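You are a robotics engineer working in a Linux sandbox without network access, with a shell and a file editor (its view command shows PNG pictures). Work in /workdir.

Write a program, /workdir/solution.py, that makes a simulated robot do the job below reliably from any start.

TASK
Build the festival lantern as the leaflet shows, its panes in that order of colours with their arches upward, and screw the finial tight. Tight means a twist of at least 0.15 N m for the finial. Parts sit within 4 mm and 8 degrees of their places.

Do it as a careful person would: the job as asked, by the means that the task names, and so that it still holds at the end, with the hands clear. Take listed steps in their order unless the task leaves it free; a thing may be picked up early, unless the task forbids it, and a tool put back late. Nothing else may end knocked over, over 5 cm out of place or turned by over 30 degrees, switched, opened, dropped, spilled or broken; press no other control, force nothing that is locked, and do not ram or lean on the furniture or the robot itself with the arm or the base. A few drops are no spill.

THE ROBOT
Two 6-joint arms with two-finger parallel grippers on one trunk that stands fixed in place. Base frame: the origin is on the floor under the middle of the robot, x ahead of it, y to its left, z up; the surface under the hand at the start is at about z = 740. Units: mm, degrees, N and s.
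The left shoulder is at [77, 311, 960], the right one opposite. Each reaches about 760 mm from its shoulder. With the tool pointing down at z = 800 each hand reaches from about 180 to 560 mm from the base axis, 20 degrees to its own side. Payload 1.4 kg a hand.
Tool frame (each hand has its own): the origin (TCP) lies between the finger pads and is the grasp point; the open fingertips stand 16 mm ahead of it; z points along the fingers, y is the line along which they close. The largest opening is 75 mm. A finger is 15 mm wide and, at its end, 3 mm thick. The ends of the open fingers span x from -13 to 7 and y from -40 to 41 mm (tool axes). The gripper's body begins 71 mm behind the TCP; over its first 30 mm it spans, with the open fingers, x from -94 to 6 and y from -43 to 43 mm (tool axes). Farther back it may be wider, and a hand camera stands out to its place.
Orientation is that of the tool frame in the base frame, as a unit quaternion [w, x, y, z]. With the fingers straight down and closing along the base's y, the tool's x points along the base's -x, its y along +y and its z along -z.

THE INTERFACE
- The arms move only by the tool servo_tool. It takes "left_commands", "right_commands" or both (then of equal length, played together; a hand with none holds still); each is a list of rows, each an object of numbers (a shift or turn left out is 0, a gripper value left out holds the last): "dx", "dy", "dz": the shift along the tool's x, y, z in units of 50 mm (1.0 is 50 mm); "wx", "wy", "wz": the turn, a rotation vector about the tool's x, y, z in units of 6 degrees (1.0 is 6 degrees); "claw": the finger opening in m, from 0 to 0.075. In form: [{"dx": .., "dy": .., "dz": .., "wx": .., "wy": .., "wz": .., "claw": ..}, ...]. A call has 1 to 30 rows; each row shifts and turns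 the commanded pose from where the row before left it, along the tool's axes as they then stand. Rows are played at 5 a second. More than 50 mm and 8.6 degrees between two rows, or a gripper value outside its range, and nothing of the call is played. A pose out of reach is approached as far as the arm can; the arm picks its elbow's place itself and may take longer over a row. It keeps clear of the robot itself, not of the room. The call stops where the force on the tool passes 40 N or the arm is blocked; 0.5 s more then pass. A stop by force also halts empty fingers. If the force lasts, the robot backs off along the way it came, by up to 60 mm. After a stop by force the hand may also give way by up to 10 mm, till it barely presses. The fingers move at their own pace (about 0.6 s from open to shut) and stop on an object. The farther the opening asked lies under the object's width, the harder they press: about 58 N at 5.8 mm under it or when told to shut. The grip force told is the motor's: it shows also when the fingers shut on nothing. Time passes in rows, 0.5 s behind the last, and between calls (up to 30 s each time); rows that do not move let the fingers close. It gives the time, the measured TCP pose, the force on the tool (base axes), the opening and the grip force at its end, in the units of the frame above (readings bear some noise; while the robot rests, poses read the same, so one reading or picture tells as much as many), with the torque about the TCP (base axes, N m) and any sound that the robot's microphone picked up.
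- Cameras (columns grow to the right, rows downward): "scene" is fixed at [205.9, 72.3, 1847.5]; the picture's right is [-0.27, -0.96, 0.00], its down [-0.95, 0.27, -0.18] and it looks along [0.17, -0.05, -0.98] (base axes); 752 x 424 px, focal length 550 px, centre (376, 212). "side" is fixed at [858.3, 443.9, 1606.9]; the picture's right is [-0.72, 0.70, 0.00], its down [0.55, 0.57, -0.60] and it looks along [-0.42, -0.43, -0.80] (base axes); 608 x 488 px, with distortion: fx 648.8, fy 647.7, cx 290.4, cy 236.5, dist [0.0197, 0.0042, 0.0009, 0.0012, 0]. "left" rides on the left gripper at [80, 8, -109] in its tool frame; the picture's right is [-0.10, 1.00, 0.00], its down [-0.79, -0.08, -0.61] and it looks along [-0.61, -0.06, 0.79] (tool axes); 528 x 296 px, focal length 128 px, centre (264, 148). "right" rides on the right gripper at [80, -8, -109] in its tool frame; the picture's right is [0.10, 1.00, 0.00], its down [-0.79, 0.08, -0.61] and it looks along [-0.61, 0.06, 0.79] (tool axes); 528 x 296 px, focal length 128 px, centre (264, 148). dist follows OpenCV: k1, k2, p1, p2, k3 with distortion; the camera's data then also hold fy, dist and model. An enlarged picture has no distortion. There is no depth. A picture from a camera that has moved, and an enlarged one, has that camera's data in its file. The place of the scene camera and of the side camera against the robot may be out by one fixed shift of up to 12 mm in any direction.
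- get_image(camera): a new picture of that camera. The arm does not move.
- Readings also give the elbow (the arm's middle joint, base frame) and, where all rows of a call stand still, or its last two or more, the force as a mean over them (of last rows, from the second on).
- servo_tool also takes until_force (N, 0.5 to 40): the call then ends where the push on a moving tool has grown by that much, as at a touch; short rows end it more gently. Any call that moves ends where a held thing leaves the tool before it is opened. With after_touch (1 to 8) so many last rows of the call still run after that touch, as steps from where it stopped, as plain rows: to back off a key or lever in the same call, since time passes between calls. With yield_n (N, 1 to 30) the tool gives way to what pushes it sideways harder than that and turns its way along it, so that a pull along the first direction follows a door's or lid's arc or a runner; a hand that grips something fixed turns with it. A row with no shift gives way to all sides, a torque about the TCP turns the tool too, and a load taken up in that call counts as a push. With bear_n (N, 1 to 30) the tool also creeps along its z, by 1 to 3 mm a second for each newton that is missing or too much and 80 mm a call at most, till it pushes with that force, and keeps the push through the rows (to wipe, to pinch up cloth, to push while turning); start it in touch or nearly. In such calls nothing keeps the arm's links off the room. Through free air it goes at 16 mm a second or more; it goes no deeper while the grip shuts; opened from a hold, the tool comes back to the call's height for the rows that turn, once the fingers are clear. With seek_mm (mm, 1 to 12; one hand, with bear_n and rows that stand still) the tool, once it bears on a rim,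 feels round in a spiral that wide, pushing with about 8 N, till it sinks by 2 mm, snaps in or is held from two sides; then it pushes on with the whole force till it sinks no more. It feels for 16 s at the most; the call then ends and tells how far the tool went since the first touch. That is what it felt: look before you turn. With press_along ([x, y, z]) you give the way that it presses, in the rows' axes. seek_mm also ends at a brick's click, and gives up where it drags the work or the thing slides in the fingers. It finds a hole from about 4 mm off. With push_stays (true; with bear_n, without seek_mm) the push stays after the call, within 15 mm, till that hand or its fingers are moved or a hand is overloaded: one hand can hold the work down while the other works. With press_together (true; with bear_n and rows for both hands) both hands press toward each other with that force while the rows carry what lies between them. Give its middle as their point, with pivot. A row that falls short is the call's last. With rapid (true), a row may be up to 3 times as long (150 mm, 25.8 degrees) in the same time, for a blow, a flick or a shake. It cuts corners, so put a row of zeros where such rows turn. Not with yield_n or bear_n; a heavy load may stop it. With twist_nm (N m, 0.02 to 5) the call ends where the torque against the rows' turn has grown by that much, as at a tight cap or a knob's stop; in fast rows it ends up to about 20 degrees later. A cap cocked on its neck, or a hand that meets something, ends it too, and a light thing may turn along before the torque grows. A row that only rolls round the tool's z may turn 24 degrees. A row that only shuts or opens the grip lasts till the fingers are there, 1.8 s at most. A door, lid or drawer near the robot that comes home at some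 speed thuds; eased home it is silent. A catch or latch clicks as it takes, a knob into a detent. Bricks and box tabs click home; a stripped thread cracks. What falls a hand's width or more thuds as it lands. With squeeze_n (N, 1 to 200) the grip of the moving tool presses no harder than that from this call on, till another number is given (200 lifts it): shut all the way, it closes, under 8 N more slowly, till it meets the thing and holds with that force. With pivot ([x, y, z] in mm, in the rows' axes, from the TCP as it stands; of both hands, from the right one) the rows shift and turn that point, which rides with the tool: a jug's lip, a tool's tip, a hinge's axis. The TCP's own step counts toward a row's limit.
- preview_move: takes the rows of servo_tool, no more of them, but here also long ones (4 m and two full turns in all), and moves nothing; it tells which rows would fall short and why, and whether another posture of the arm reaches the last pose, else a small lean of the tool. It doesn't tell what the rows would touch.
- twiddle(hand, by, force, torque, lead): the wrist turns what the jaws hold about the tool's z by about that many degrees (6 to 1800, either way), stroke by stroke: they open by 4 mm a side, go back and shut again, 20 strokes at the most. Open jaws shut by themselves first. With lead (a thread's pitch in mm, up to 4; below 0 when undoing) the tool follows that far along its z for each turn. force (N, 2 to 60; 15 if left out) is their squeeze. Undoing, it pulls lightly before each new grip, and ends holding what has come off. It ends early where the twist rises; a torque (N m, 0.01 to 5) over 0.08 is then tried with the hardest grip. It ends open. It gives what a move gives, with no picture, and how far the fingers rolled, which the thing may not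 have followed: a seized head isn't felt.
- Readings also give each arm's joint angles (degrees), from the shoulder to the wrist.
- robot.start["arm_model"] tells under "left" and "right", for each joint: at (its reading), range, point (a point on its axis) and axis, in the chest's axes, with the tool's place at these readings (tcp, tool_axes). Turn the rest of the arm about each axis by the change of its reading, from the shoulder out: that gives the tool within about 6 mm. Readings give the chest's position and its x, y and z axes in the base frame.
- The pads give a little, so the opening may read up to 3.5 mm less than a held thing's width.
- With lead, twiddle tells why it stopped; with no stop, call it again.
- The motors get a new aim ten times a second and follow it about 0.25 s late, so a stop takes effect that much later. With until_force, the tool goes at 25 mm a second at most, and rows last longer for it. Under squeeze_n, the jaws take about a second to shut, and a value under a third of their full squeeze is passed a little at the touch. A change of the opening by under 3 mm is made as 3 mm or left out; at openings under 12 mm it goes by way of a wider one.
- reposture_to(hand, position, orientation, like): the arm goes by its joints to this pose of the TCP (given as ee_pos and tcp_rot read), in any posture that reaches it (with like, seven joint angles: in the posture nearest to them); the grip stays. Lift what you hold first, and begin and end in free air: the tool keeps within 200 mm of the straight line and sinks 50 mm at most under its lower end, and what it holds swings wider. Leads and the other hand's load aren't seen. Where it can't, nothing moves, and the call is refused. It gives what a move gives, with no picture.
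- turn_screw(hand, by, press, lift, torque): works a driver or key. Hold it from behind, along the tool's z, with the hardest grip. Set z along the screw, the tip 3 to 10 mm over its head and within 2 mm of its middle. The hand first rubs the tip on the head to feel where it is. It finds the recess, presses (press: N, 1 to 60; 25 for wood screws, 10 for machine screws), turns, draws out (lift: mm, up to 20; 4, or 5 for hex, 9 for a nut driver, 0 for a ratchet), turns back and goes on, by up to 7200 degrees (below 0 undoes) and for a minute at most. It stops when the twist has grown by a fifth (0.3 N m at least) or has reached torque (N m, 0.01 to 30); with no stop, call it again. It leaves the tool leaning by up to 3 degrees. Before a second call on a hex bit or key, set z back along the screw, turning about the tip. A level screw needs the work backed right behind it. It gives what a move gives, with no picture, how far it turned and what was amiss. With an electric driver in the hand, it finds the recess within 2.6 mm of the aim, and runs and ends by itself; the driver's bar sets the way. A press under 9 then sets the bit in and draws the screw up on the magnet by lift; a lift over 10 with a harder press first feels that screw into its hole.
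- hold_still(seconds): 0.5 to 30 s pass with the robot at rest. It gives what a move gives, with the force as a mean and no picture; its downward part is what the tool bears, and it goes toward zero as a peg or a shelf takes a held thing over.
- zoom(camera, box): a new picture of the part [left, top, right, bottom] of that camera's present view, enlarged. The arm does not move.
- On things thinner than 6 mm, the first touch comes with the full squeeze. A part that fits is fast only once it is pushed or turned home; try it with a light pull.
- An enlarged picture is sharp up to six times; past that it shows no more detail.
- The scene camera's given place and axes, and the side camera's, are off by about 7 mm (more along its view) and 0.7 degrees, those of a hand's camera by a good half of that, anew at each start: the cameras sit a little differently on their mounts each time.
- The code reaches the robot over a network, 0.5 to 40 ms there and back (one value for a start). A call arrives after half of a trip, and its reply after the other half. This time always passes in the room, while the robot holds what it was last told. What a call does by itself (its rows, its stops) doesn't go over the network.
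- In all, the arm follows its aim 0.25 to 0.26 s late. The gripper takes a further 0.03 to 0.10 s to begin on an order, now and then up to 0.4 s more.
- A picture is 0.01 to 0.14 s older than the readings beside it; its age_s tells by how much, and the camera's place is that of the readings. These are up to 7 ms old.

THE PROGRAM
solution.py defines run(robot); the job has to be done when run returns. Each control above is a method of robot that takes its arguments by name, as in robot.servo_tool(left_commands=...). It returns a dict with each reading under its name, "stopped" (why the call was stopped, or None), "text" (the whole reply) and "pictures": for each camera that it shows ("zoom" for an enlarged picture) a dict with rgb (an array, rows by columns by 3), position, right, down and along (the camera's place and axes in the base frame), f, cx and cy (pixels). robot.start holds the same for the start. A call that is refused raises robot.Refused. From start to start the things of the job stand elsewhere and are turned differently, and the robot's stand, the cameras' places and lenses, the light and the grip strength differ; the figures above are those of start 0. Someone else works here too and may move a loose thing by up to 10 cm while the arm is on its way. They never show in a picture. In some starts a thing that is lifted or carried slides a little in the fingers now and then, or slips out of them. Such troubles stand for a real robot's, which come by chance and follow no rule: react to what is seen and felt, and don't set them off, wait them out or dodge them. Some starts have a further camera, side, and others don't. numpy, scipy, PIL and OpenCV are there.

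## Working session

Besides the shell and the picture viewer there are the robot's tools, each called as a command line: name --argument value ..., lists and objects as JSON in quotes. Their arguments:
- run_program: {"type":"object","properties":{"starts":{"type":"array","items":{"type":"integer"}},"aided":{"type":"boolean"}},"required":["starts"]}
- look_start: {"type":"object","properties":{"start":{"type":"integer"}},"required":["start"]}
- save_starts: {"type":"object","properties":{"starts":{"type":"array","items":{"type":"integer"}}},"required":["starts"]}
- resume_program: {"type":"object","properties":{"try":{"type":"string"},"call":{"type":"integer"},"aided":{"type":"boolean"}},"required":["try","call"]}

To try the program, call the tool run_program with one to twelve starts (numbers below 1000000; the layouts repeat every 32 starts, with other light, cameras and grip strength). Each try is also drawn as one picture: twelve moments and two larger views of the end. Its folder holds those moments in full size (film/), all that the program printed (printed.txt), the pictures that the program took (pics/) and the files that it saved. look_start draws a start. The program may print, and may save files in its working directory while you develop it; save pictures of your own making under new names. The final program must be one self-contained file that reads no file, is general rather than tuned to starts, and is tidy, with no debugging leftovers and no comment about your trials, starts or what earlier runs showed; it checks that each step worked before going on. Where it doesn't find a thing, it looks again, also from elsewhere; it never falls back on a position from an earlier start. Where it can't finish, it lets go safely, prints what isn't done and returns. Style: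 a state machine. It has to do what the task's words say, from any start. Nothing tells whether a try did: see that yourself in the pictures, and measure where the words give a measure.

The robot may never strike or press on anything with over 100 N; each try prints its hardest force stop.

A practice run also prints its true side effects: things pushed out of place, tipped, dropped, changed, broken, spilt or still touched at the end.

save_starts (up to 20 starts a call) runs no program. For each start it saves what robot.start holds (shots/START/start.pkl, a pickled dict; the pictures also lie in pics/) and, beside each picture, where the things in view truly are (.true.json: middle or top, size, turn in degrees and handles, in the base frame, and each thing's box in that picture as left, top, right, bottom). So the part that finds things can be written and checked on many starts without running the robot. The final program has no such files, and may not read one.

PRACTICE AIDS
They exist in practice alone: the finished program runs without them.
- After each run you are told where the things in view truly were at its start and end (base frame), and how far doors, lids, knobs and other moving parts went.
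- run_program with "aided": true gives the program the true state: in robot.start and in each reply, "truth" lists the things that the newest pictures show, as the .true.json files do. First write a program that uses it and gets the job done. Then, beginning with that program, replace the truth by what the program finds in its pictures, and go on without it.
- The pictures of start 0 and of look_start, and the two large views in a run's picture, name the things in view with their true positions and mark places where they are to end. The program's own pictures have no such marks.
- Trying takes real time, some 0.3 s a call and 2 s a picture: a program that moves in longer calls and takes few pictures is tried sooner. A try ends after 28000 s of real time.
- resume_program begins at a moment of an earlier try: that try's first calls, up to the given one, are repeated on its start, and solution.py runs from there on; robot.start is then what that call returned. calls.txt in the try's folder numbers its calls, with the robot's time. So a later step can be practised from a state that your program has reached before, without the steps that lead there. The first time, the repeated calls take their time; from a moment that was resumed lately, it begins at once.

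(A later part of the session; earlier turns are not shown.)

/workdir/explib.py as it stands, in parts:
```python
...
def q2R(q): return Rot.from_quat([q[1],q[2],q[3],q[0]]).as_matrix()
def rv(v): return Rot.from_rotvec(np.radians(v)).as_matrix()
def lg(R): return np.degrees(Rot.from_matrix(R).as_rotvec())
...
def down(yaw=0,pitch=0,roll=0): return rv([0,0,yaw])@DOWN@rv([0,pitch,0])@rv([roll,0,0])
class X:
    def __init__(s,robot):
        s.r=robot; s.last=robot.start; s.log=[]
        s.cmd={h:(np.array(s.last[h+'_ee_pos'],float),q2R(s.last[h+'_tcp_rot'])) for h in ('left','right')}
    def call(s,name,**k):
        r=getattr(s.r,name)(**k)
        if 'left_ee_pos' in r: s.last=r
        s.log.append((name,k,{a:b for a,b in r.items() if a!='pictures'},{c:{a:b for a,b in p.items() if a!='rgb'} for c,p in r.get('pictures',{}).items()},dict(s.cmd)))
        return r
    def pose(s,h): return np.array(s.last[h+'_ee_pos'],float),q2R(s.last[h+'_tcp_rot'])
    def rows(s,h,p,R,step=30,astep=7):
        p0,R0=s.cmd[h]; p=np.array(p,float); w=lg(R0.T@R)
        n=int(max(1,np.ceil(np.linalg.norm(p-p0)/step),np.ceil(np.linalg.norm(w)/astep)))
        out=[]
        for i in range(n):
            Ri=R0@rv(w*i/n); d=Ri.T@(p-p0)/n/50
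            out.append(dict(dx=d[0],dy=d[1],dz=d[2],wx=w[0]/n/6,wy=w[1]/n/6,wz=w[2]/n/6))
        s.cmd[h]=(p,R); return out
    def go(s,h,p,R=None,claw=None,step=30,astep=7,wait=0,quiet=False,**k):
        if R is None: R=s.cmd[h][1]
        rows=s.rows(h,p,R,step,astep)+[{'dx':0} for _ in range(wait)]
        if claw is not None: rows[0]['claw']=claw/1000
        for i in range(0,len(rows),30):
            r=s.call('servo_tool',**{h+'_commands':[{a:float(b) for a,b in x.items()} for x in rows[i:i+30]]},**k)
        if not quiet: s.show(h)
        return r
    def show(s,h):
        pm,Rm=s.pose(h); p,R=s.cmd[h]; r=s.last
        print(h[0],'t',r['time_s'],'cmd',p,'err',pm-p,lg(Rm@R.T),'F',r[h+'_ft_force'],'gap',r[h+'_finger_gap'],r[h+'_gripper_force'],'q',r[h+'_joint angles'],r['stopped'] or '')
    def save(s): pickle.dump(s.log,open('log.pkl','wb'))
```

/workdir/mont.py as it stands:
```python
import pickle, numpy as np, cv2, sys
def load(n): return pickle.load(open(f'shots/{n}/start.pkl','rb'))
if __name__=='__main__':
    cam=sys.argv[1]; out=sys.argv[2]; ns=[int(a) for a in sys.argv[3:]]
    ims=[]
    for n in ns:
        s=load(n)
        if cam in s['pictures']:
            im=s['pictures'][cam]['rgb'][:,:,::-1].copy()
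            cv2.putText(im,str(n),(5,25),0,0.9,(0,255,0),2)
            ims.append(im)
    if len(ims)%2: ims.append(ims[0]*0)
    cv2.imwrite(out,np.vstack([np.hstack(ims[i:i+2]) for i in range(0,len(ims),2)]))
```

```bash
cd /workdir && cut -c1-330 runs/003_start0/printed.txt | head -60; ls runs/003_start0 runs/003_start0/pics | grep -v json | tr '\n' ' '; python3 - <<'EOF'
import pickle
L=pickle.load(open('/workdir/runs/003_start0/log.pkl','rb'))
for i,l in enumerate(L):
    if l[0]=='servo_tool' and i>38: print(i, l[2]['text'][:400].split('time_s')[0])
EOF
```

```text
r t 1.4 cmd [ 400. -100.  950.] err [1.2 0.5 0.9] [ 0.46 -0.11  0.11] F [-1.7, -0.6, -0.3] gap 75.0 0.0 q [27.4, 37.8, 0.0, 60.8, 81.1, 89.8, 27.3] 
time_s: 1.4
left_ee_pos: [263.2, 458.8, 968.5]
left_tcp_rot: [-0.001, -0.001, 1.0, 0.003]
left_ft_force: [-0.6, -0.2, -0.7]
left_torque: [0.01, -0.04, 0.0]
left_finger_gap: 75.0
left_gripper_force: 0.0
left_joint angles: [-32.5, 4.6, 0.0, 102.4, 72.8, 90.4, -32.4]
left_elbow: [95.1, 322.0, 1223.1]
right_ee_pos: [401.2, -99.5, 950.9]
right_tcp_rot: [0.001, -0.001, 1.0, 0.004]
right_ft_force: [-1.7, -0.6, -0.3]
right_torque: [0.0, 0.01, -0.01]
right_finger_gap: 75.0
right_gripper_force: 0.0
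right_joint angles: [27.4, 37.8, 0.0, 60.8, 81.1, 89.8, 27.3]
right_elbow: [220.9, -216.0, 1168.8]
right joints allow a turn about the tool's z of: [90.0, -150.0]
chest position: [0.1, -0.0, 959.9]
chest axes: [[1.0, 0.0, 0.0], [0.0, 1.0, 0.0], [0.0, 0.0, 1.0]]
dict_keys(['stopped', 'text', 'time_s', 'left_ee_pos', 'left_tcp_rot', 'left_ft_force', 'left_torque', 'left_finger_gap', 'left_gripper_force', 'left_joint angles', 'left_elbow', 'right_ee_pos', 'right_tcp_rot', 'right_ft_force', 'right_torque', 'right_finger_gap', 'right_gripper_force', 'right_joint angles', 'right_elbow', "rig
r t 2.1 cmd [ 400. -100.  950.] err [1.5 0.7 0.9] [ 0.46 -0.23  0.11] F [-1.1, -1.7, -0.5] gap 75.0 0.0 q [27.4, 37.8, 0.0, 60.8, 81.0, 89.8, 27.4] 
r t 2.8 cmd [ 400. -100.  950.] err [1.6 0.7 0.9] [ 0.46 -0.23  0.11] F [-2.0, -0.5, -0.3] gap 75.0 0.0 q [27.4, 37.8, 0.0, 60.8, 81.0, 89.8, 27.3] 
r t 3.5 cmd [ 400. -100.  950.] err [1.6 0.7 0.9] [ 0.46 -0.23  0.11] F [-0.5, -0.7, -0.5] gap 75.0 0.0 q [27.4, 37.8, 0.0, 60.8, 81.0, 89.8, 27.3] 
r t 4.2 cmd [ 401. -100.  950.] err [1.1 0.9 0.2] [ 0.46 -0.23  0.11] F [-1.0, -0.3, -0.1] gap 75.0 0.0 q [27.4, 38.1, 0.0, 60.5, 81.1, 89.8, 27.3] 
r t 4.9 cmd [ 402. -100.  950.] err [1.1 0.5 0.9] [ 0.46 -0.23  0.11] F [-2.0, -0.1, -0.9] gap 75.0 0.0 q [27.3, 38.3, 0.0, 60.0, 81.4, 89.8, 27.2] 
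r t 5.6 cmd [ 403. -100.  950.] err [0.2 0.5 0.9] [ 0.46 -0.23  0.11] F [-1.2, 0.2, 0.4] gap 75.0 0.1 q [27.3, 38.3, 0.0, 60.0, 81.4, 89.8, 27.2] 
r t 6.3 cmd [ 404. -100.  950.] err [ 0.1 -0.1  1.2] [ 0.46 -0.23  0.11] F [-0.7, -0.5, -0.2] gap 75.0 0.0 q [27.1, 38.5, 0.0, 59.6, 81.6, 89.8, 27.1] 
r t 7.1 cmd [ 405. -100.  950.] err [ 0.4 -0.1  0.3] [ 0.34 -0.11  0.11] F [-0.6, -0.9, -0.9] gap 75.0 0.1 q [27.1, 38.9, 0.0, 59.2, 81.7, 89.8, 27.0] 
r t 7.8 cmd [ 406. -100.  950.] err [ 0.3 -0.7  0.5] [ 0.34 -0.11  0.11] F [-1.7, -0.7, -0.6] gap 75.0 0.2 q [27.0, 39.0, 0.0, 58.9, 81.8, 89.8, 26.9] 
r t 8.5 cmd [ 405. -100.  950.] err [ 0.5 -0.4  0.3] [ 0.34 -0.11  0.23] F [1.5, 2.0, 1.1] gap 75.0 0.1 q [27.1, 38.9, 0.0, 59.1, 81.8, 89.8, 26.9] 
r t 9.2 cmd [ 404. -100.  950.] err [-0.3 -0.9 -0.5] [0.23 0.11 0.23] F [0.7, 1.4, 0.3] gap 75.0 0.1 q [27.1, 38.7, 0.0, 59.8, 81.6, 89.8, 26.9] 
r t 9.9 cmd [ 403. -100.  950.] err [ 0.  -0.1  0.1] [0.23 0.11 0.34] F [0.6, 0.5, 0.1] gap 75.0 0.0 q [27.3, 38.6, 0.0, 59.8, 81.6, 89.8, 27.0] 
r t 10.6 cmd [ 402. -100.  950.] err [-0.4 -0.4  0.3] [0.23 0.23 0.34] F [1.2, 1.2, 1.4] gap 75.0 0.0 q [27.3, 38.3, 0.0, 60.1, 81.6, 89.8, 27.0] 
r t 11.3 cmd [ 401. -100.  950.] err [ 0.6 -0.4  0.3] [0.23 0.23 0.34] F [1.1, 0.3, 0.2] gap 75.0 0.1 q [27.3, 38.3, 0.0, 60.1, 81.6, 89.8, 27.0] 
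r t 12.1 cmd [ 400. -100.  950.] err [ 0.1 -0.7  0. ] [0.11 0.34 0.46] F [1.6, 1.3, 0.0] gap 75.0 0.0 q [27.4, 37.9, 0.0, 60.9, 81.3, 89.8, 27.0] 
r t 12.8 cmd [400. -99. 950.] err [-0.3 -0.8 -0.4] [0.23 0.23 0.46] F [-0.3, -0.2, -0.4] gap 75.0 0.1 q [27.5, 37.9, 0.0, 60.9, 81.3, 89.8, 27.1] 
r t 13.5 cmd [400. -98. 950.] err [-0.8 -1.3 -0.9] [0.11 0.34 0.46] F [-1.6, -1.0, -0.5] gap 75.0 0.1 q [27.6, 37.9, 0.0, 61.0, 81.2, 89.8, 27.2] 
r t 14.3 cmd [400. -97. 950.] err [ 0.7 -0.6  0.1] [0.23 0.   0.  ] F [-2.3, -0.7, -0.1] gap 75.0 0.0 q [27.7, 38.2, 0.0, 60.2, 81.5, 89.8, 27.7] 
r t 15.0 cmd [400. -96. 950.] err [ 0.4 -0.3  0.5] [0.23 0.   0.  ] F [-0.7, 0.3, -0.5] gap 75.0 0.0 q [27.8, 38.2, 0.0, 60.2, 81.4, 89.8, 27.8] 
r t 15.7 cmd [400. -95. 950.] err [ 0.2 -0.2  0.4] [0.23 0.   0.  ] F [-0.4, 0.0, 0.0] gap 75.0 0.0 q [27.9, 38.2, 0.0, 60.2, 81.4, 89.7, 28.0] 
r t 16.4 cmd [400. -94. 950.] err [ 0.6 -0.8 -0.2] [0.23 0.   0.  ] F [-1.2, -0.9, -0.9] gap 75.0 0.0 q [28.0, 38.5, 0.0, 59.9, 81.5, 89.7, 28.0] 
r t 17.1 cmd [400. -94. 949.] err [ 0.8 -0.9  0.7] [0.23 0.   0.  ] F [-0.7, 0.1, -0.1] gap 75.0 0.1 q [27.9, 38.5, 0.0, 59.9, 81.4, 89.7, 28.0] 
r t 17.9 cmd [400. -94. 948.] err [ 0.3 -0.2  0.9] [ 0.23  0.   -0.11] F [0.5, 0.9, 0.6] gap 75.0 0.2 q [28.1, 38.5, 0.0, 60.1, 81.3, 89.7, 28.1] 
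r t 18.6 cmd [400. -94. 947.] err [ 0.  -0.7  0.5] [ 0.23  0.23 -0.11] F [0.1, -0.2, 0.4] gap 75.0 0.0 q [28.0, 38.5, 0.0, 60.5, 81.1, 89.7, 28.1] 
r t 19.3 cmd [400. -94. 946.] err [ 0.1 -0.1  0.4] [ 0.23  0.11 -0.11] F [-0.2, 0.4, 0.4] gap 75.0 0.0 q [28.1, 38.5, 0.0, 60.7, 80.8, 89.7, 28.2] 
r t 20.0 cmd [400. -94. 945.] err [ 0.1 -0.1  1.3] [ 0.23  0.23 -0.11] F [-0.6, -0.7, 0.2] gap 75.0 0.0 q [28.1, 38.5, 0.0, 60.7, 80.8, 89.7, 28.2] 
r t 20.7 cmd [400. -94. 944.] err [-0.2 -0.8  0.2] [ 0.11  0.34 -0.11] F [0.5, 1.6, 0.0] gap 75.0 0.0 q [28.0, 38.5, 0.0, 61.3, 80.4, 89.7, 28.1] 
r t 21.4 cmd [400. -94. 945.] err [-0.1 -0.3 -0.3] [ 0.23  0.23 -0.11] F [-0.8, -0.1, -0.7] gap 75.0 0.0 q [28.1, 38.5, 0.0, 61.2, 80.5, 89.7, 28.2] 
r t 22.1 cmd [400. -94. 946.] err [ 0.6  0.1 -0.2] [ 0.34  0.   -0.11] F [-1.7, -0.9, -1.6] gap 75.0 0.0 q [28.1, 38.5, 0.0, 60.8, 80.6, 89.7, 28.2] 
r t 22.8 cmd [400. -94. 947.] err [ 0.4  0.2 -0.3] [ 0.34  0.   -0.11] F [-1.4, -1.3, 0.2] gap 75.0 0.1 q [28.1, 38.5, 0.0, 60.7, 80.7, 89.7, 28.2] 
r t 23.6 cmd [400. -94. 948.] err [ 0.3  0.3 -0.4] [ 0.34  0.   -0.11] F [0.0, -0.7, -1.3] gap 75.0 0.2 q [28.1, 38.5, 0.0, 60.5, 80.9, 89.7, 28.2] 
r t 24.3 cmd [400. -94. 949.] err [ 0.3  0.3 -0.5] [ 0.34  0.   -0.11] F [-0.5, -0.2, -0.3] gap 75.0 0.0 q [28.1, 38.5, 0.0, 60.3, 81.1, 89.7, 28.2] 
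r t 25.0 cmd [400. -94. 950.] err [0.7 0.2 0. ] [ 0.34 -0.11 -0.11] F [0.5, -0.3, 0.0] gap 75.0 0.2 q [28.1, 38.5, 0.0, 59.9, 81.4, 89.7, 28.2] 
r t 26.3 cmd [400. -30. 870.] err [-0.5 -2.3  0.9] [0.34 0.23 0.  ] F [-1.9, -0.7, 0.9] gap 75.0 0.1 q [34.8, 48.2, 0.0, 61.3, 70.6, 89.6, 34.8] 
taken
r t 27.4 cmd [450. -30. 820.] err [ 1.6  0.2 -3.5] [ 0.23 -0.11 -0.23] F [-2.6, -1.4, -0.9] gap 19.9 0.0 q [31.7, 65.1, 0.0, 41.8, 72.8, 89.9, 31.9] 
r t 28.4 cmd [540.   0. 950.] err [ -72.6  -23.  -106.6] [ 0.72  7.94 -0.28] F [-2.2, 0.5, 0.8] gap 19.9 0.1 q [31.7, 74.1, 0.0, 17.6, 86.1, 90.6, 32.0] 
r t 29.1 cmd [ 560.    0. 1000.] err [ -94.2  -23.8 -157.7] [  0.3  -21.72  -0.29] F [0.3, 0.0, -0.8] gap 19.9 0.0 q [31.7, 73.6, 0.0, 19.0, 85.8, 90.6, 31.9] 
runs/003_start0: calls.txt film film.png log.pkl pics printed.txt solution.py  runs/003_start0/pics: 000_left.png 000_right.png 000_scene.png 000_side.png 040_right.png 041_zoom.png 042_zoom.png 045_right.png 046_zoom.png 048_right.png 050_right.png 052_right.png 053_zoom.png 054_zoom.png 055_zoom.png 059_right.png 060_zoom.png 061_side.png 062_zoom.png 064_left.png 066_left.png 067_zoom.png 068_zoom.png 41 
43 
45 
50 
51 
56 
58 
```

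```bash
cd /workdir && cat > tile.py <<'EOF'
import cv2, numpy as np, sys
# usage: tile.py out ncols scale files...
out=sys.argv[1]; nc=int(sys.argv[2]); sc=float(sys.argv[3]); ims=[]
for f in sys.argv[4:]:
    im=cv2.imread(f)
    if im is None: print('missing',f); continue
    im=cv2.resize(im,None,fx=sc,fy=sc,interpolation=cv2.INTER_AREA if sc<1 else cv2.INTER_CUBIC)
    cv2.putText(im,f.split('/')[-1][:-4][:24],(3,12),0,0.45,(0,255,0),1); ims.append(im)
H=max(i.shape[0] for i in ims); W=max(i.shape[1] for i in ims)
ims=[cv2.copyMakeBorder(i,0,H-i.shape[0],0,W-i.shape[1],0) for i in ims]
while len(ims)%nc: ims.append(ims[0]*0)
cv2.imwrite(out,np.vstack([np.hstack(ims[i:i+nc]) for i in range(0,len(ims),nc)]))
EOF
P=runs/003_start0/pics; python3 tile.py v/a.png 2 1.4 $P/040_right.png $P/041_zoom.png $P/042_zoom.png $P/045_right.png $P/046_zoom.png $P/064_left.png $P/066_left.png $P/067_zoom.png;  python3 tile.py v/b.png 2 1 $P/054_zoom.png $P/055_zoom.png $P/068_zoom.png $P/062_zoom.png
```

```text
(no output)
```

View /workdir/v/a.png

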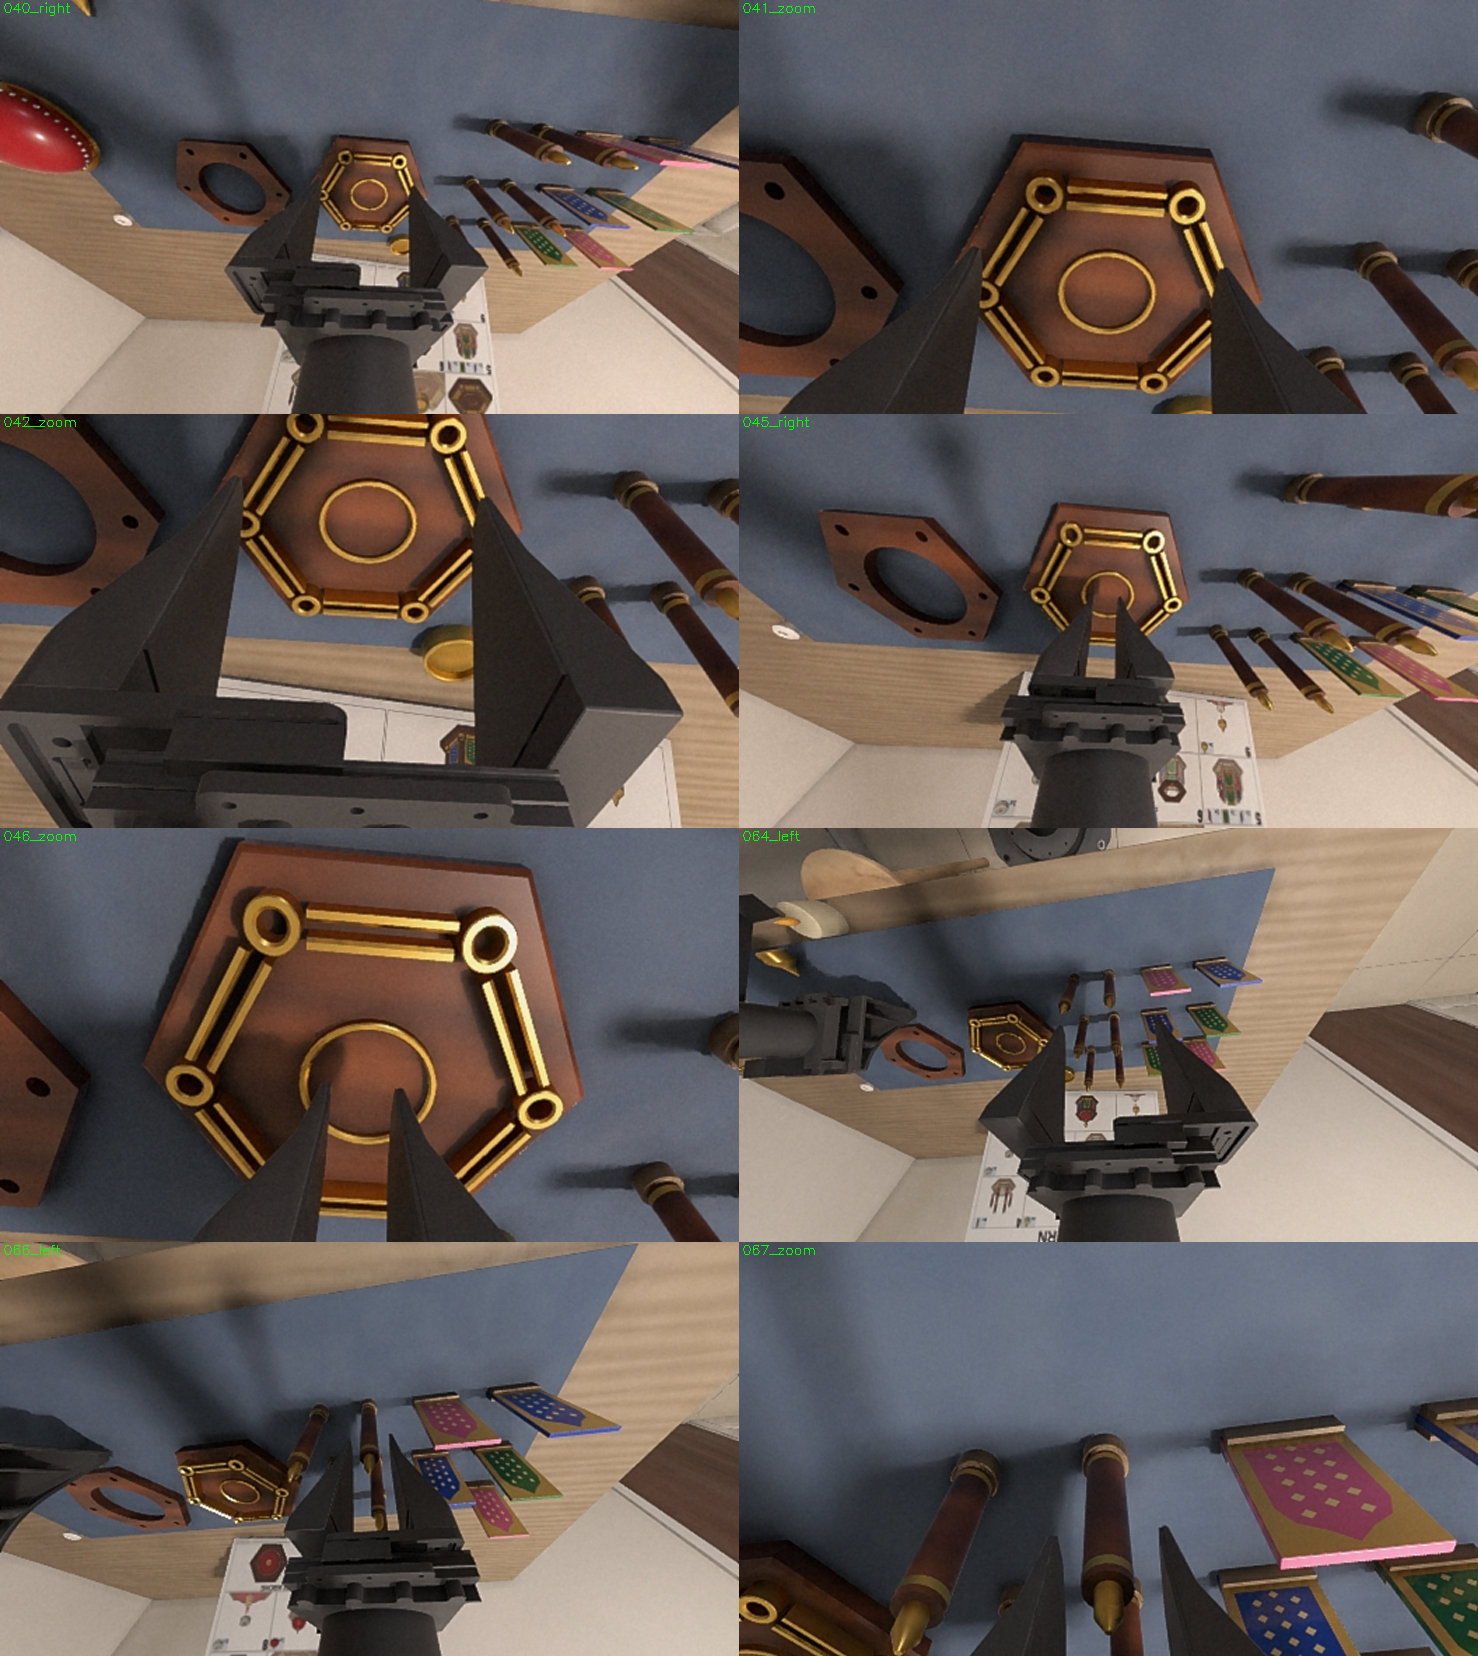

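View /workdir/v/b.png

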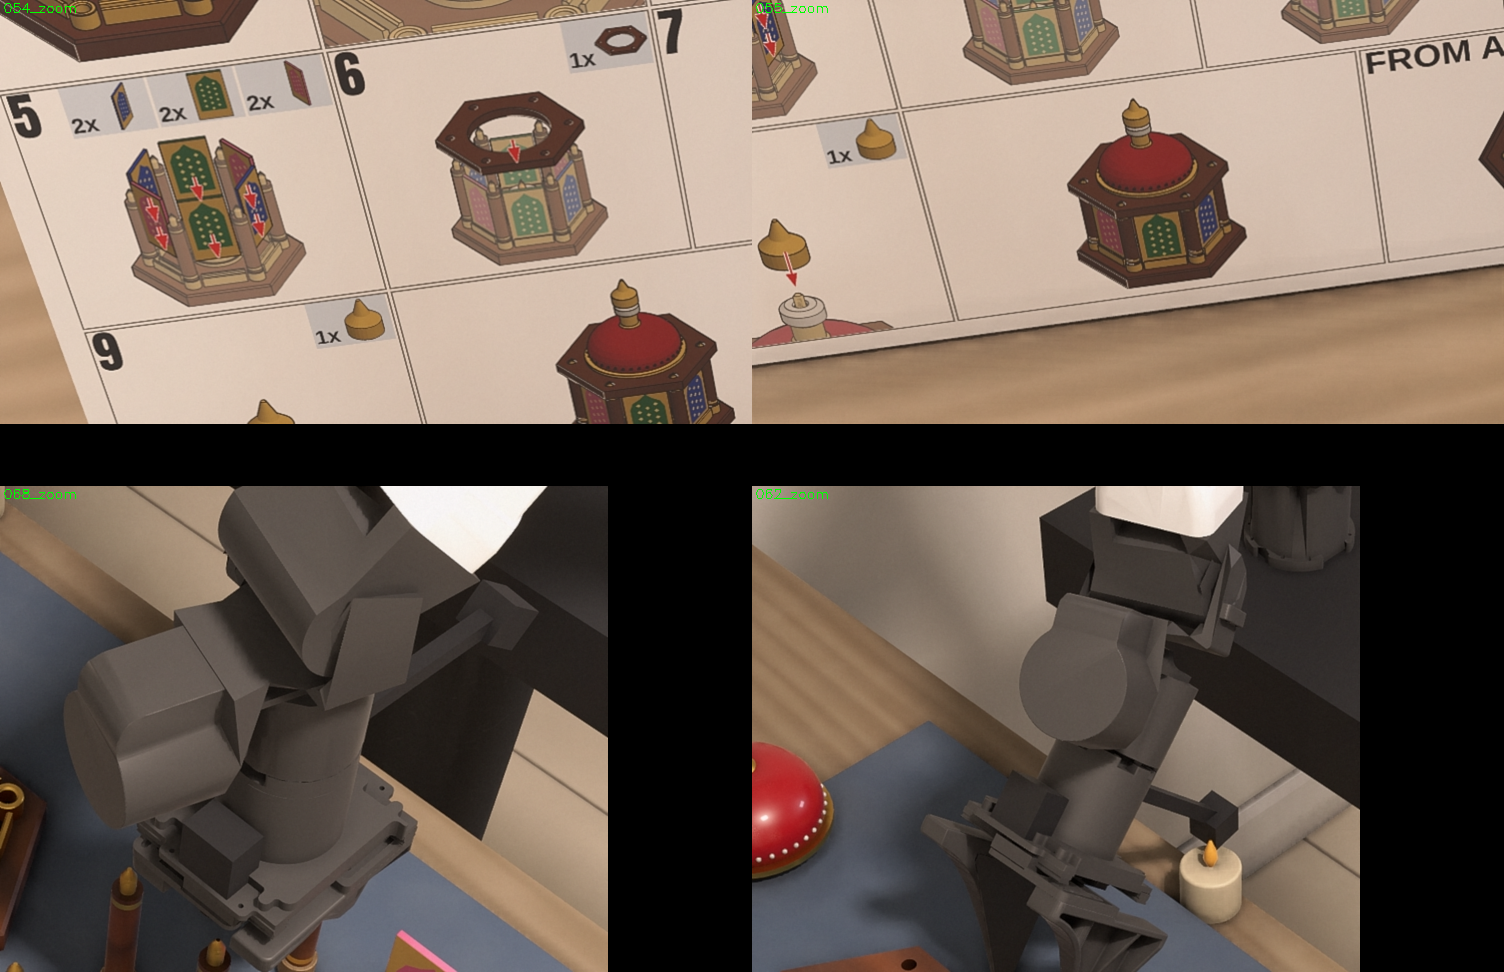

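```bash
cd /workdir
cat > kin.py <<'EOF'
import numpy as np, pickle, math
from explib import *
class Kin:
    def __init__(s,model,chest=np.array([0,0,960.])):
        use=[0,1,3,4,5,6]
        s.q0=np.array(model['at'])[use]; s.lim=np.array(model['range'])[use]
        s.P=np.array(model['point'])[use]+chest; s.A=np.array(model['axis'])[use]; s.A/=np.linalg.norm(s.A,axis=1)[:,None]
        s.tcp=np.array(model['tcp'])+chest; u,_,v=np.linalg.svd(np.array(model['tool_axes']).T); s.R0=u@v
        s.sg=s.A[0,2]
        s.base=np.array([s.P[0,0],s.P[0,1],s.P[1,2]]); s.r0=np.linalg.norm(s.P[1]-s.base)
        s.L1=np.linalg.norm(s.P[2]-s.P[1]); s.L2=np.linalg.norm(s.P[3]-s.P[2])
        d=s.P[3]-s.P[2]; s.bend=math.degrees(math.acos(d[2]/s.L2))-s.q0[1]-s.q0[2]
        W=s.P[4]+s.A[4]*((s.P[5]-s.P[4])@s.A[4]); s.L3=np.linalg.norm(W-s.P[3]); s.w=s.R0.T@(W-s.tcp)
    def fk(s,q):
        R=np.eye(3); t=np.zeros(3)
        for i in range(6):
            Ri=rv(s.A[i]*(q[i]-s.q0[i])); t=t+R@(s.P[i]-Ri@s.P[i]); R=R@Ri
        return R@s.tcp+t, R@s.R0
    def ik(s,p,R):
        W=p+R@s.w-s.base; a=math.atan2(W[1],W[0]); e=np.array([math.cos(a),math.sin(a),0]); n=np.array([-e[1],e[0],0])
        z=R[:,2]; th=math.atan2(z@e,z[2])%(2*math.pi)
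        if th>1.75*math.pi: th-=2*math.pi
        lat=math.asin(np.clip(z@n,-1,1))
        x0=np.array([math.cos(th)*e[0],math.cos(th)*e[1],-math.sin(th)]); y0=np.cross(z,x0)
        roll=math.atan2(R[:,0]@y0,R[:,0]@x0)
        r=W@e-s.r0-s.L3*math.sin(th); h=W[2]-s.L3*math.cos(th); D=math.hypot(r,h)
        c=(D*D-s.L1**2-s.L2**2)/(2*s.L1*s.L2)
        if abs(c)>1: return None
        b=math.acos(c); q2=math.atan2(r,h)-math.atan2(s.L2*math.sin(b),s.L1+s.L2*c)
        q2=math.degrees(q2); q4=math.degrees(b)-s.bend
        return np.array([s.sg*math.degrees(a),q2,q4,math.degrees(th)-q2-q4,90-s.sg*math.degrees(lat),s.sg*math.degrees(roll)])
    def margin(s,p,R):
        q=s.ik(np.array(p,float),R)
        if q is None: return -99
        m=np.minimum(q-s.lim[:,0],s.lim[:,1]-q); m[2]=min(m[2],q[2]+s.bend-8)
        return m.min()
if __name__=='__main__':
    st=pickle.load(open('shots/0/start.pkl','rb'))
    L=pickle.load(open('runs/003_start0/log.pkl','rb'))
    K={h:Kin(st['arm_model'][h]) for h in ('left','right')}
    for h in K: k=K[h]; print(h,k.L1,k.L2,k.L3,k.bend,k.w,k.r0)
    for l in L[38:]:
        if l[0]=='servo_tool':
            h='left' if 'left_commands' in l[1] else 'right'; r=l[2]
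            q=np.array(r[h+'_joint angles'])[[0,1,3,4,5,6]]; p,R=K[h].fk(q)
            print(h,q,p-r[h+'_ee_pos'],lg(R@q2R(r[h+'_tcp_rot']).T),K[h].ik(np.array(r[h+'_ee_pos']),q2R(r[h+'_tcp_rot']))-q)
    k=K['right']
    print('max radial reach of TCP from J1 axis, tool pitched outward, margin 3')
    for z in (760,800,830,860,900,930,960,1000):
        out=[]
        for pit in (0,10,20,30,40,50,60):
            rs=[r for r in range(60,800,5) if k.margin([60+r,-300,z],down(0,-pit))>3]
            out.append((min(rs),max(rs)) if rs else None)
        print(z,out)
    print(down(0,-30))
EOF
python3 kin.py
```

```text
left 263.96564170361256 252.2806770246187 73.96724846959714 -13.775071090254329 [ -44.11    0.   -166.34] 20.002499843769527
right 263.9759458738618 252.26057956010487 73.97912745495654 -13.748599256593138 [ -43.95    0.01 -166.24] 19.9699774661866
right [31.7 65.1 41.8 72.8 89.9 31.9] [ 0.35 -0.5   0.37] [ 0.01 -0.09  0.03] [ 0.05  0.13 -0.15  0.1  -0.03  0.08]
right [31.7 74.1 17.6 86.1 90.6 32. ] [ 0.3   0.12 -0.17] [-0.04 -0.12  0.03] [-0.03  0.01 -0.03  0.11 -0.1   0.01]
right [31.7 73.6 19.  85.8 90.6 31.9] [-0.12 -0.41 -0.43] [-0.01  0.04  0.02] [ 0.03  0.46 -1.03  0.53  0.01  0.05]
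right [ 44.4  26.1 118.9 -29.9 131.6  17.4] [-0.16 -0.3  -0.42] [-0.14  0.1  -0.12] [-0.02 -0.02  0.08 -0.25 -0.13 -0.05]
right [ 23.6  20.2 152.5 -34.5 104.6  18.7] [-0.26 -0.36 -0.2 ] [-0.02  0.01  0.03] [ 0.05 -0.01 -0.09  0.11  0.05  0.08]
right [ 23.5  20.8 152.1 -36.1 103.5  19. ] [ 0.08 -0.25  0.04] [ 0.11 -0.02 -0.08] [ 0.09  0.02 -0.05  0.07  0.08 -0.06]
left [21.3 20.5 92.5 67.3 89.9 21.3] [-0.06  0.14 -0.45] [ 0.01 -0.04  0.  ] [ 0.01  0.04 -0.16  0.14 -0.02  0.01]
left [ 20.4  29.1 102.3  48.8  89.9  20.5] [-0.07  0.16  0.04] [ 0.09 -0.02 -0.01] [-0.02  0.02 -0.02 -0.02 -0.09 -0.  ]
max radial reach of TCP from J1 axis, tool pitched outward, margin 3
760 [(70, 485), (110, 530), (155, 570), (200, 615), (240, 650), (275, 685), (325, 715)]
800 [(60, 480), (70, 525), (120, 565), (175, 610), (225, 650), (270, 685), (305, 715)]
830 [(60, 475), (60, 515), (60, 560), (80, 605), (195, 645), (255, 685), (300, 715)]
860 [(60, 465), (60, 510), (60, 555), (70, 595), (115, 640), (220, 680), (285, 715)]
900 [(60, 445), (60, 495), (60, 540), (60, 585), (95, 630), (145, 670), (185, 710)]
930 [(60, 425), (60, 485), (60, 525), (60, 575), (75, 620), (130, 660), (175, 700)]
960 [(60, 395), (60, 460), (60, 510), (60, 560), (75, 605), (105, 650), (160, 690)]
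1000 [(120, 330), (90, 425), (75, 490), (60, 535), (75, 585), (100, 635), (125, 680)]
[[-0.87  0.    0.5 ]
 [ 0.    1.    0.  ]
 [-0.5   0.   -0.87]]
```

```bash
cd /workdir
python3 - <<'EOF'
s=open('/workdir/kin.py').read()
k=s[s.index('class Kin'):s.index("if __name__")]
e=open('/workdir/explib.py').read()
if 'class Kin' not in e:
    e=e.replace('class X:','import math\n'+k+'class X:')
    e=e.replace("s.r=robot; s.last=robot.start; s.log=[]","s.r=robot; s.last=robot.start; s.log=[]; s.K={h:Kin(robot.start['arm_model'][h]) for h in ('left','right')} if 'arm_model' in robot.start else None")
    e=e.replace("        rows=s.rows(h,p,R,step,astep)","""        p0,R0=s.cmd[h]
        for u in np.linspace(0.1,1,10):
            if s.K and s.K[h].margin(p0+(np.array(p)-p0)*u,R0@rv(lg(R0.T@R)*u))<1: print('UNREACHABLE',h,p,u); return None
        rows=s.rows(h,p,R,step,astep)""")
    e=e.replace("        if not quiet: s.show(h)","        if not quiet: s.show(h)\n        if r['stopped']: s.cmd[h]=s.pose(h)")
    e+='''    def zoom_at(s,cam,P,half,pic=None):
        if cam in ('left','right'):
            p,R=s.pose(cam); c=s.r.start['pictures'][cam]; R0=q2R(s.r.start[cam+'_tcp_rot'])
            A=np.array([c['right'],c['down'],c['along']])@R0@R.T; o=p+R@R0.T@(c['position']-s.r.start[cam+'_ee_pos'])
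        else:
            c=s.r.start['pictures'][cam]; A=np.array([c['right'],c['down'],c['along']]); o=c['position']
        v=A@(np.array(P)-o); u=np.array([c['cx'],c['cy']])+c['f']*v[:2]/v[2]; H,W=c['rgb'].shape[:2]
        hh=min(half*c['f']/v[2],H/2-1); hw=hh*W/H
        u=np.clip(u,[hw,hh],[W-hw,H-hh])
        return s.call('zoom',camera=cam,box=[float(a) for a in (u[0]-hw,u[1]-hh,u[0]+hw,u[1]+hh)])
    def radial(s,h,p,pitch,dyaw=0):
        return down(np.degrees(np.arctan2(p[1]-(300 if h=='left' else -300),p[0]-60))+dyaw,-pitch)
'''
    open('/workdir/explib.py','w').write(e)
EOF
cat > e2.py <<'EOF'
def run(robot):
    x=X(robot)
    h='right'
    x.go(h,[480,-250,1020],down(0,-45))
    x.go(h,[560,-250,1050],down(0,-90))
    x.zoom_at('scene',[440,-250,1050],150)
    for roll in (90,-90):
        x.go(h,[560,-250,1050],down(0,-90))
        x.go(h,[560,-250,1050],down(0,-90)@rv([0,0,roll]))
        x.zoom_at('scene',[440,-250,1050],150)
        x.zoom_at('scene',[520,-250,1050],80)
        x.zoom_at('side',[440,-250,1050],170)
    x.go(h,[560,-250,1050],down(0,-90),claw=0,wait=3)
    x.zoom_at('scene',[520,-250,1050],80)
    x.zoom_at('right',[560,-250,1050],30)
    x.go(h,[480,-250,1020],down(0,-45),claw=75)
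    B=np.array([470,-30,765.])
    for p,pit,dy in (([400,-80,880],10,0),([440,-50,830],25,0),([470,-30,850],40,0),([470,-30,830],30,-35),([470,-50,900],30,35),([500,-10,830],45,0)):
        x.go(h,p,x.radial(h,p,pit,dy))
        x.call('get_image',camera=h); x.zoom_at(h,B,85)
    x.go(h,[400,-250,950],down(0,-20))
    for P,hw in (([300,-290,760],30),([560,-450,745],25),([413,-434,790],70),([480,-230,755],90),([244,-191,766],40)):
        for pit,dy in ((15,0),(40,25)):
            p=np.array(P)+[0,0,hw+25]
            R=x.radial(h,p,pit,dy)
            x.go(h,[p[0],p[1],940],R); x.go(h,p,R)
            x.call('get_image',camera=h); x.zoom_at(h,P,hw*1.3)
            x.go(h,[p[0],p[1],940],R)
    x.go(h,[250,-450,980],down(-20,0))
    h='left'
    for P,hw in (([365,242,790],55),([440,170,800],65),([579,41,757],35),([470,-30,765],85)):
        for pit,dy in ((30,0),(45,-25)):
            p=np.array([P[0],P[1],905.])
            R=x.radial(h,p,pit,dy)
            x.go(h,[p[0],p[1],940],R); x.go(h,p,R)
            x.call('get_image',camera=h); x.zoom_at(h,P,hw*1.3)
            x.go(h,[p[0],p[1],940],R)
    x.go(h,[250,450,980],down(20,0))
    x.call('get_image',camera='scene'); x.zoom_at('scene',B,95); x.call('get_image',camera='side'); x.zoom_at('side',B,95)
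    x.zoom_at('side',[440,140,800],90); x.zoom_at('side',[440,280,800],110); x.zoom_at('scene',[480,-230,755],95)
    x.save()
EOF
cat explib.py e2.py > solution.py
```

```text
(no output)
```

run_program --starts '[0]'

```text
start 0: the program ran to its end; ended at 108 s after 131 calls; force stops 0; side effects: none; picture: runs/004_start0/film.png
truly, at the start (base frame, mm): lantern pillar middle [365.0, 115.0, 802.0], turned -90.0 degrees; lantern pane middle [365.0, 242.0, 792.0], turned -90.0 degrees; lantern pillar middle [440.0, 115.0, 802.0], turned -90.0 degrees; lantern pane middle [440.0, 322.0, 792.0], turned -90.0 degrees; lantern pillar middle [515.0, 115.0, 802.0], turned -90.0 degrees; lantern pane middle [440.0, 242.0, 792.0], turned -90.0 degrees; lantern pillar middle [365.0, 170.0, 802.0], turned -90.0 degrees; lantern pane middle [515.0, 322.0, 792.0], turned -90.0 degrees; lantern pillar middle [440.0, 170.0, 802.0], turned -90.0 degrees; lantern pane middle [515.0, 242.0, 792.0], turned -90.0 degrees; lantern pillar middle [515.0, 170.0, 802.0], turned -90.0 degrees; lantern pane middle [365.0, 322.0, 792.0], turned -90.0 degrees; candle holder middle [579.0, 41.0, 757.0], turned 87.0 degrees; battery candle middle [244.0, -191.0, 766.0], turned -164.0 degrees; roof ring middle [480.0, -230.0, 755.0], turned -90.0 degrees; lantern dome middle [413.0, -434.0, 794.0], turned 62.0 degrees
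truly, at the end (base frame, mm): lantern pillar middle [365.0, 115.0, 802.0], turned -90.0 degrees; lantern pane middle [365.0, 242.0, 792.0], turned -90.0 degrees; lantern pillar middle [440.0, 115.0, 802.0], turned -90.0 degrees; lantern pane middle [440.0, 322.0, 792.0], turned -90.0 degrees; lantern pillar middle [515.0, 115.0, 802.0], turned -90.0 degrees; lantern pane middle [440.0, 242.0, 792.0], turned -90.0 degrees; lantern pillar middle [365.0, 170.0, 802.0], turned -90.0 degrees; lantern pane middle [515.0, 322.0, 792.0], turned -90.0 degrees; lantern pillar middle [440.0, 170.0, 802.0], turned -90.0 degrees; lantern pane middle [515.0, 242.0, 792.0], turned -90.0 degrees; lantern pillar middle [515.0, 170.0, 802.0], turned -90.0 degrees; lantern pane middle [365.0, 322.0, 792.0], turned -90.0 degrees; candle holder middle [579.0, 41.0, 757.0], turned 87.0 degrees; battery candle middle [244.0, -191.0, 766.0], turned -164.0 degrees; roof ring middle [480.0, -230.0, 755.0], turned -90.0 degrees; lantern dome middle [413.0, -434.0, 794.0], turned 62.0 degrees
 [440. 170. 905.] err [-0.7  1.   0.3] [ 0.21  0.   -0.12] F [0.9, 0.3, 0.8] gap 75.0 0.0 q [18.8, 13.2, 0.0, 109.5, 27.4, 90.1, -0.2] 
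l t 88.6 cmd [440. 170. 940.] err [ 0.8  0.7 -1.2] [ 0.21  0.   -0.12] F [-0.4, -0.1, -0.3] gap 75.0 0.0 q [18.8, 11.6, 0.0, 103.5, 35.0, 90.1, -0.2] 
l t 90.2 cmd [440. 170. 940.] err [-0.7  0.3 -1. ] [ 0.22  0.18 -0.02] F [1.7, -0.9, 0.4] gap 75.0 0.1 q [12.5, 3.8, 0.0, 118.2, 17.7, 68.5, -23.4] 
l t 91.1 cmd [440. 170. 905.] err [ 1.2 -1.  -0.7] [ 0.09 -0.04  0.07] F [0.3, 0.0, 0.6] gap 75.0 0.1 q [12.6, 7.1, 0.0, 123.1, 9.2, 68.5, -23.3] 
l t 92.0 cmd [440. 170. 940.] err [ 0.8  0.5 -2.3] [ 0.09 -0.04  0.07] F [-0.4, 0.2, -0.4] gap 75.0 0.0 q [12.4, 4.1, 0.0, 118.3, 17.2, 68.4, -23.5] 
UNREACHABLE left [np.float64(579.0), np.float64(41.0), 940] 1.0
l t 93.9 cmd [579.  41. 905.] err [-0.8  0.1 -1.5] [-0.14 -0.13 -0.33] F [-2.5, 1.4, -0.7] gap 75.0 0.1 q [26.5, 59.3, 0.0, 35.7, 54.8, 89.7, -0.3] 
UNREACHABLE left [np.float64(579.0), np.float64(41.0), 940] 0.5
l t 95.4 cmd [579.  41. 940.] err [-0.7  1.3 -2.6] [0.08 0.25 0.22] F [-1.8, 0.2, -0.1] gap 75.0 0.0 q [22.3, 43.4, 0.0, 62.5, 33.1, 69.9, -21.4] 
l t 96.3 cmd [579.  41. 905.] err [-2.   0.4  0. ] [ 0.09 -0.09  0.11] F [0.8, 0.4, -0.3] gap 75.0 0.0 q [22.4, 43.9, 0.0, 69.1, 25.8, 69.9, -21.5] 
l t 97.3 cmd [579.  41. 940.] err [-0.6 -0.1 -4.3] [ 0.08  0.04 -0.05] F [-1.1, 1.1, -0.9] gap 75.0 0.0 q [22.4, 43.6, 0.0, 62.7, 32.7, 69.9, -21.5] 
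l t 98.8 cmd [470. -30. 940.] err [-0.9 -0.9 -0.6] [-0.12 -0.33  0.  ] F [1.3, -0.6, 0.5] gap 75.0 0.1 q [39.0, 40.3, 0.0, 61.6, 47.8, 90.1, 0.0] 
l t 99.7 cmd [470. -30. 905.] err [-1.7 -0.1  0.5] [ 0.03  0.   -0.1 ] F [-0.2, -0.2, -0.2] gap 75.0 0.1 q [39.0, 40.7, 0.0, 68.7, 40.6, 90.0, 0.0] 
l t 100.6 cmd [470. -30. 940.] err [-1.7 -1.4 -3. ] [ 0.03  0.   -0.1 ] F [-0.5, 0.5, 0.1] gap 75.0 0.0 q [39.1, 40.6, 0.0, 61.7, 47.8, 90.0, 0.1] 
l t 102.1 cmd [470. -30. 940.] err [-0.9 -0.2 -1.7] [0.45 0.27 0.49] F [1.1, -1.6, 0.3] gap 75.0 0.0 q [34.4, 30.3, 0.0, 83.5, 25.6, 70.2, -21.6] 
l t 103.2 cmd [470. -30. 905.] err [-1.5 -1.   0.6] [ 0.44 -0.    0.07] F [-1.5, 1.3, -0.4] gap 75.0 0.2 q [34.5, 32.0, 0.0, 88.7, 18.6, 70.0, -21.8] 
l t 104.1 cmd [470. -30. 940.] err [-1.4  0.2 -1.4] [0.48 0.15 0.19] F [-0.7, -0.4, -0.8] gap 75.0 0.0 q [34.4, 30.1, 0.0, 83.8, 25.5, 70.0, -21.9] 
l t 108.2 cmd [250. 450. 980.] err [ 0.9 -2.1 -1.6] [-0.02  0.11  0.28] F [-1.1, -1.4, -0.3] gap 75.0 0.1 q [-35.1, 2.6, 0.0, 102.3, 75.1, 90.0, -14.8]
```

```bash
cd /workdir; P=runs/004_start0/pics; ls $P | grep png | tr '\n' ' '; F=($(ls $P/*zoom.png)); python3 tile.py v/a.png 2 1 ${F[0]} ${F[1]} ${F[2]} ${F[4]} ${F[5]} ${F[7]}
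```

```text
000_left.png 000_right.png 000_scene.png 000_side.png 003_zoom.png 007_zoom.png 008_zoom.png 009_zoom.png 013_zoom.png 014_zoom.png 015_zoom.png 017_zoom.png 018_zoom.png 022_right.png 023_zoom.png 025_right.png 026_zoom.png 028_right.png 029_zoom.png 032_right.png 033_zoom.png 035_right.png 036_zoom.png 038_right.png 039_zoom.png 044_right.png 045_zoom.png 050_right.png 051_zoom.png 055_right.png 056_zoom.png 059_right.png 060_zoom.png 065_right.png 066_zoom.png 070_right.png 071_zoom.png 076_right.png 077_zoom.png 082_right.png 083_zoom.png 088_right.png 089_zoom.png 093_right.png 094_zoom.png 101_left.png 102_zoom.png 106_left.png 107_zoom.png 112_left.png 113_zoom.png 118_left.png 119_zoom.png 122_left.png 123_zoom.png 127_left.png 128_zoom.png 132_left.png 133_zoom.png 138_left.png 139_zoom.png 143_scene.png 144_zoom.png 145_side.png 146_zoom.png 147_zoom.png 148_zoom.png 149_zoom.png 
```

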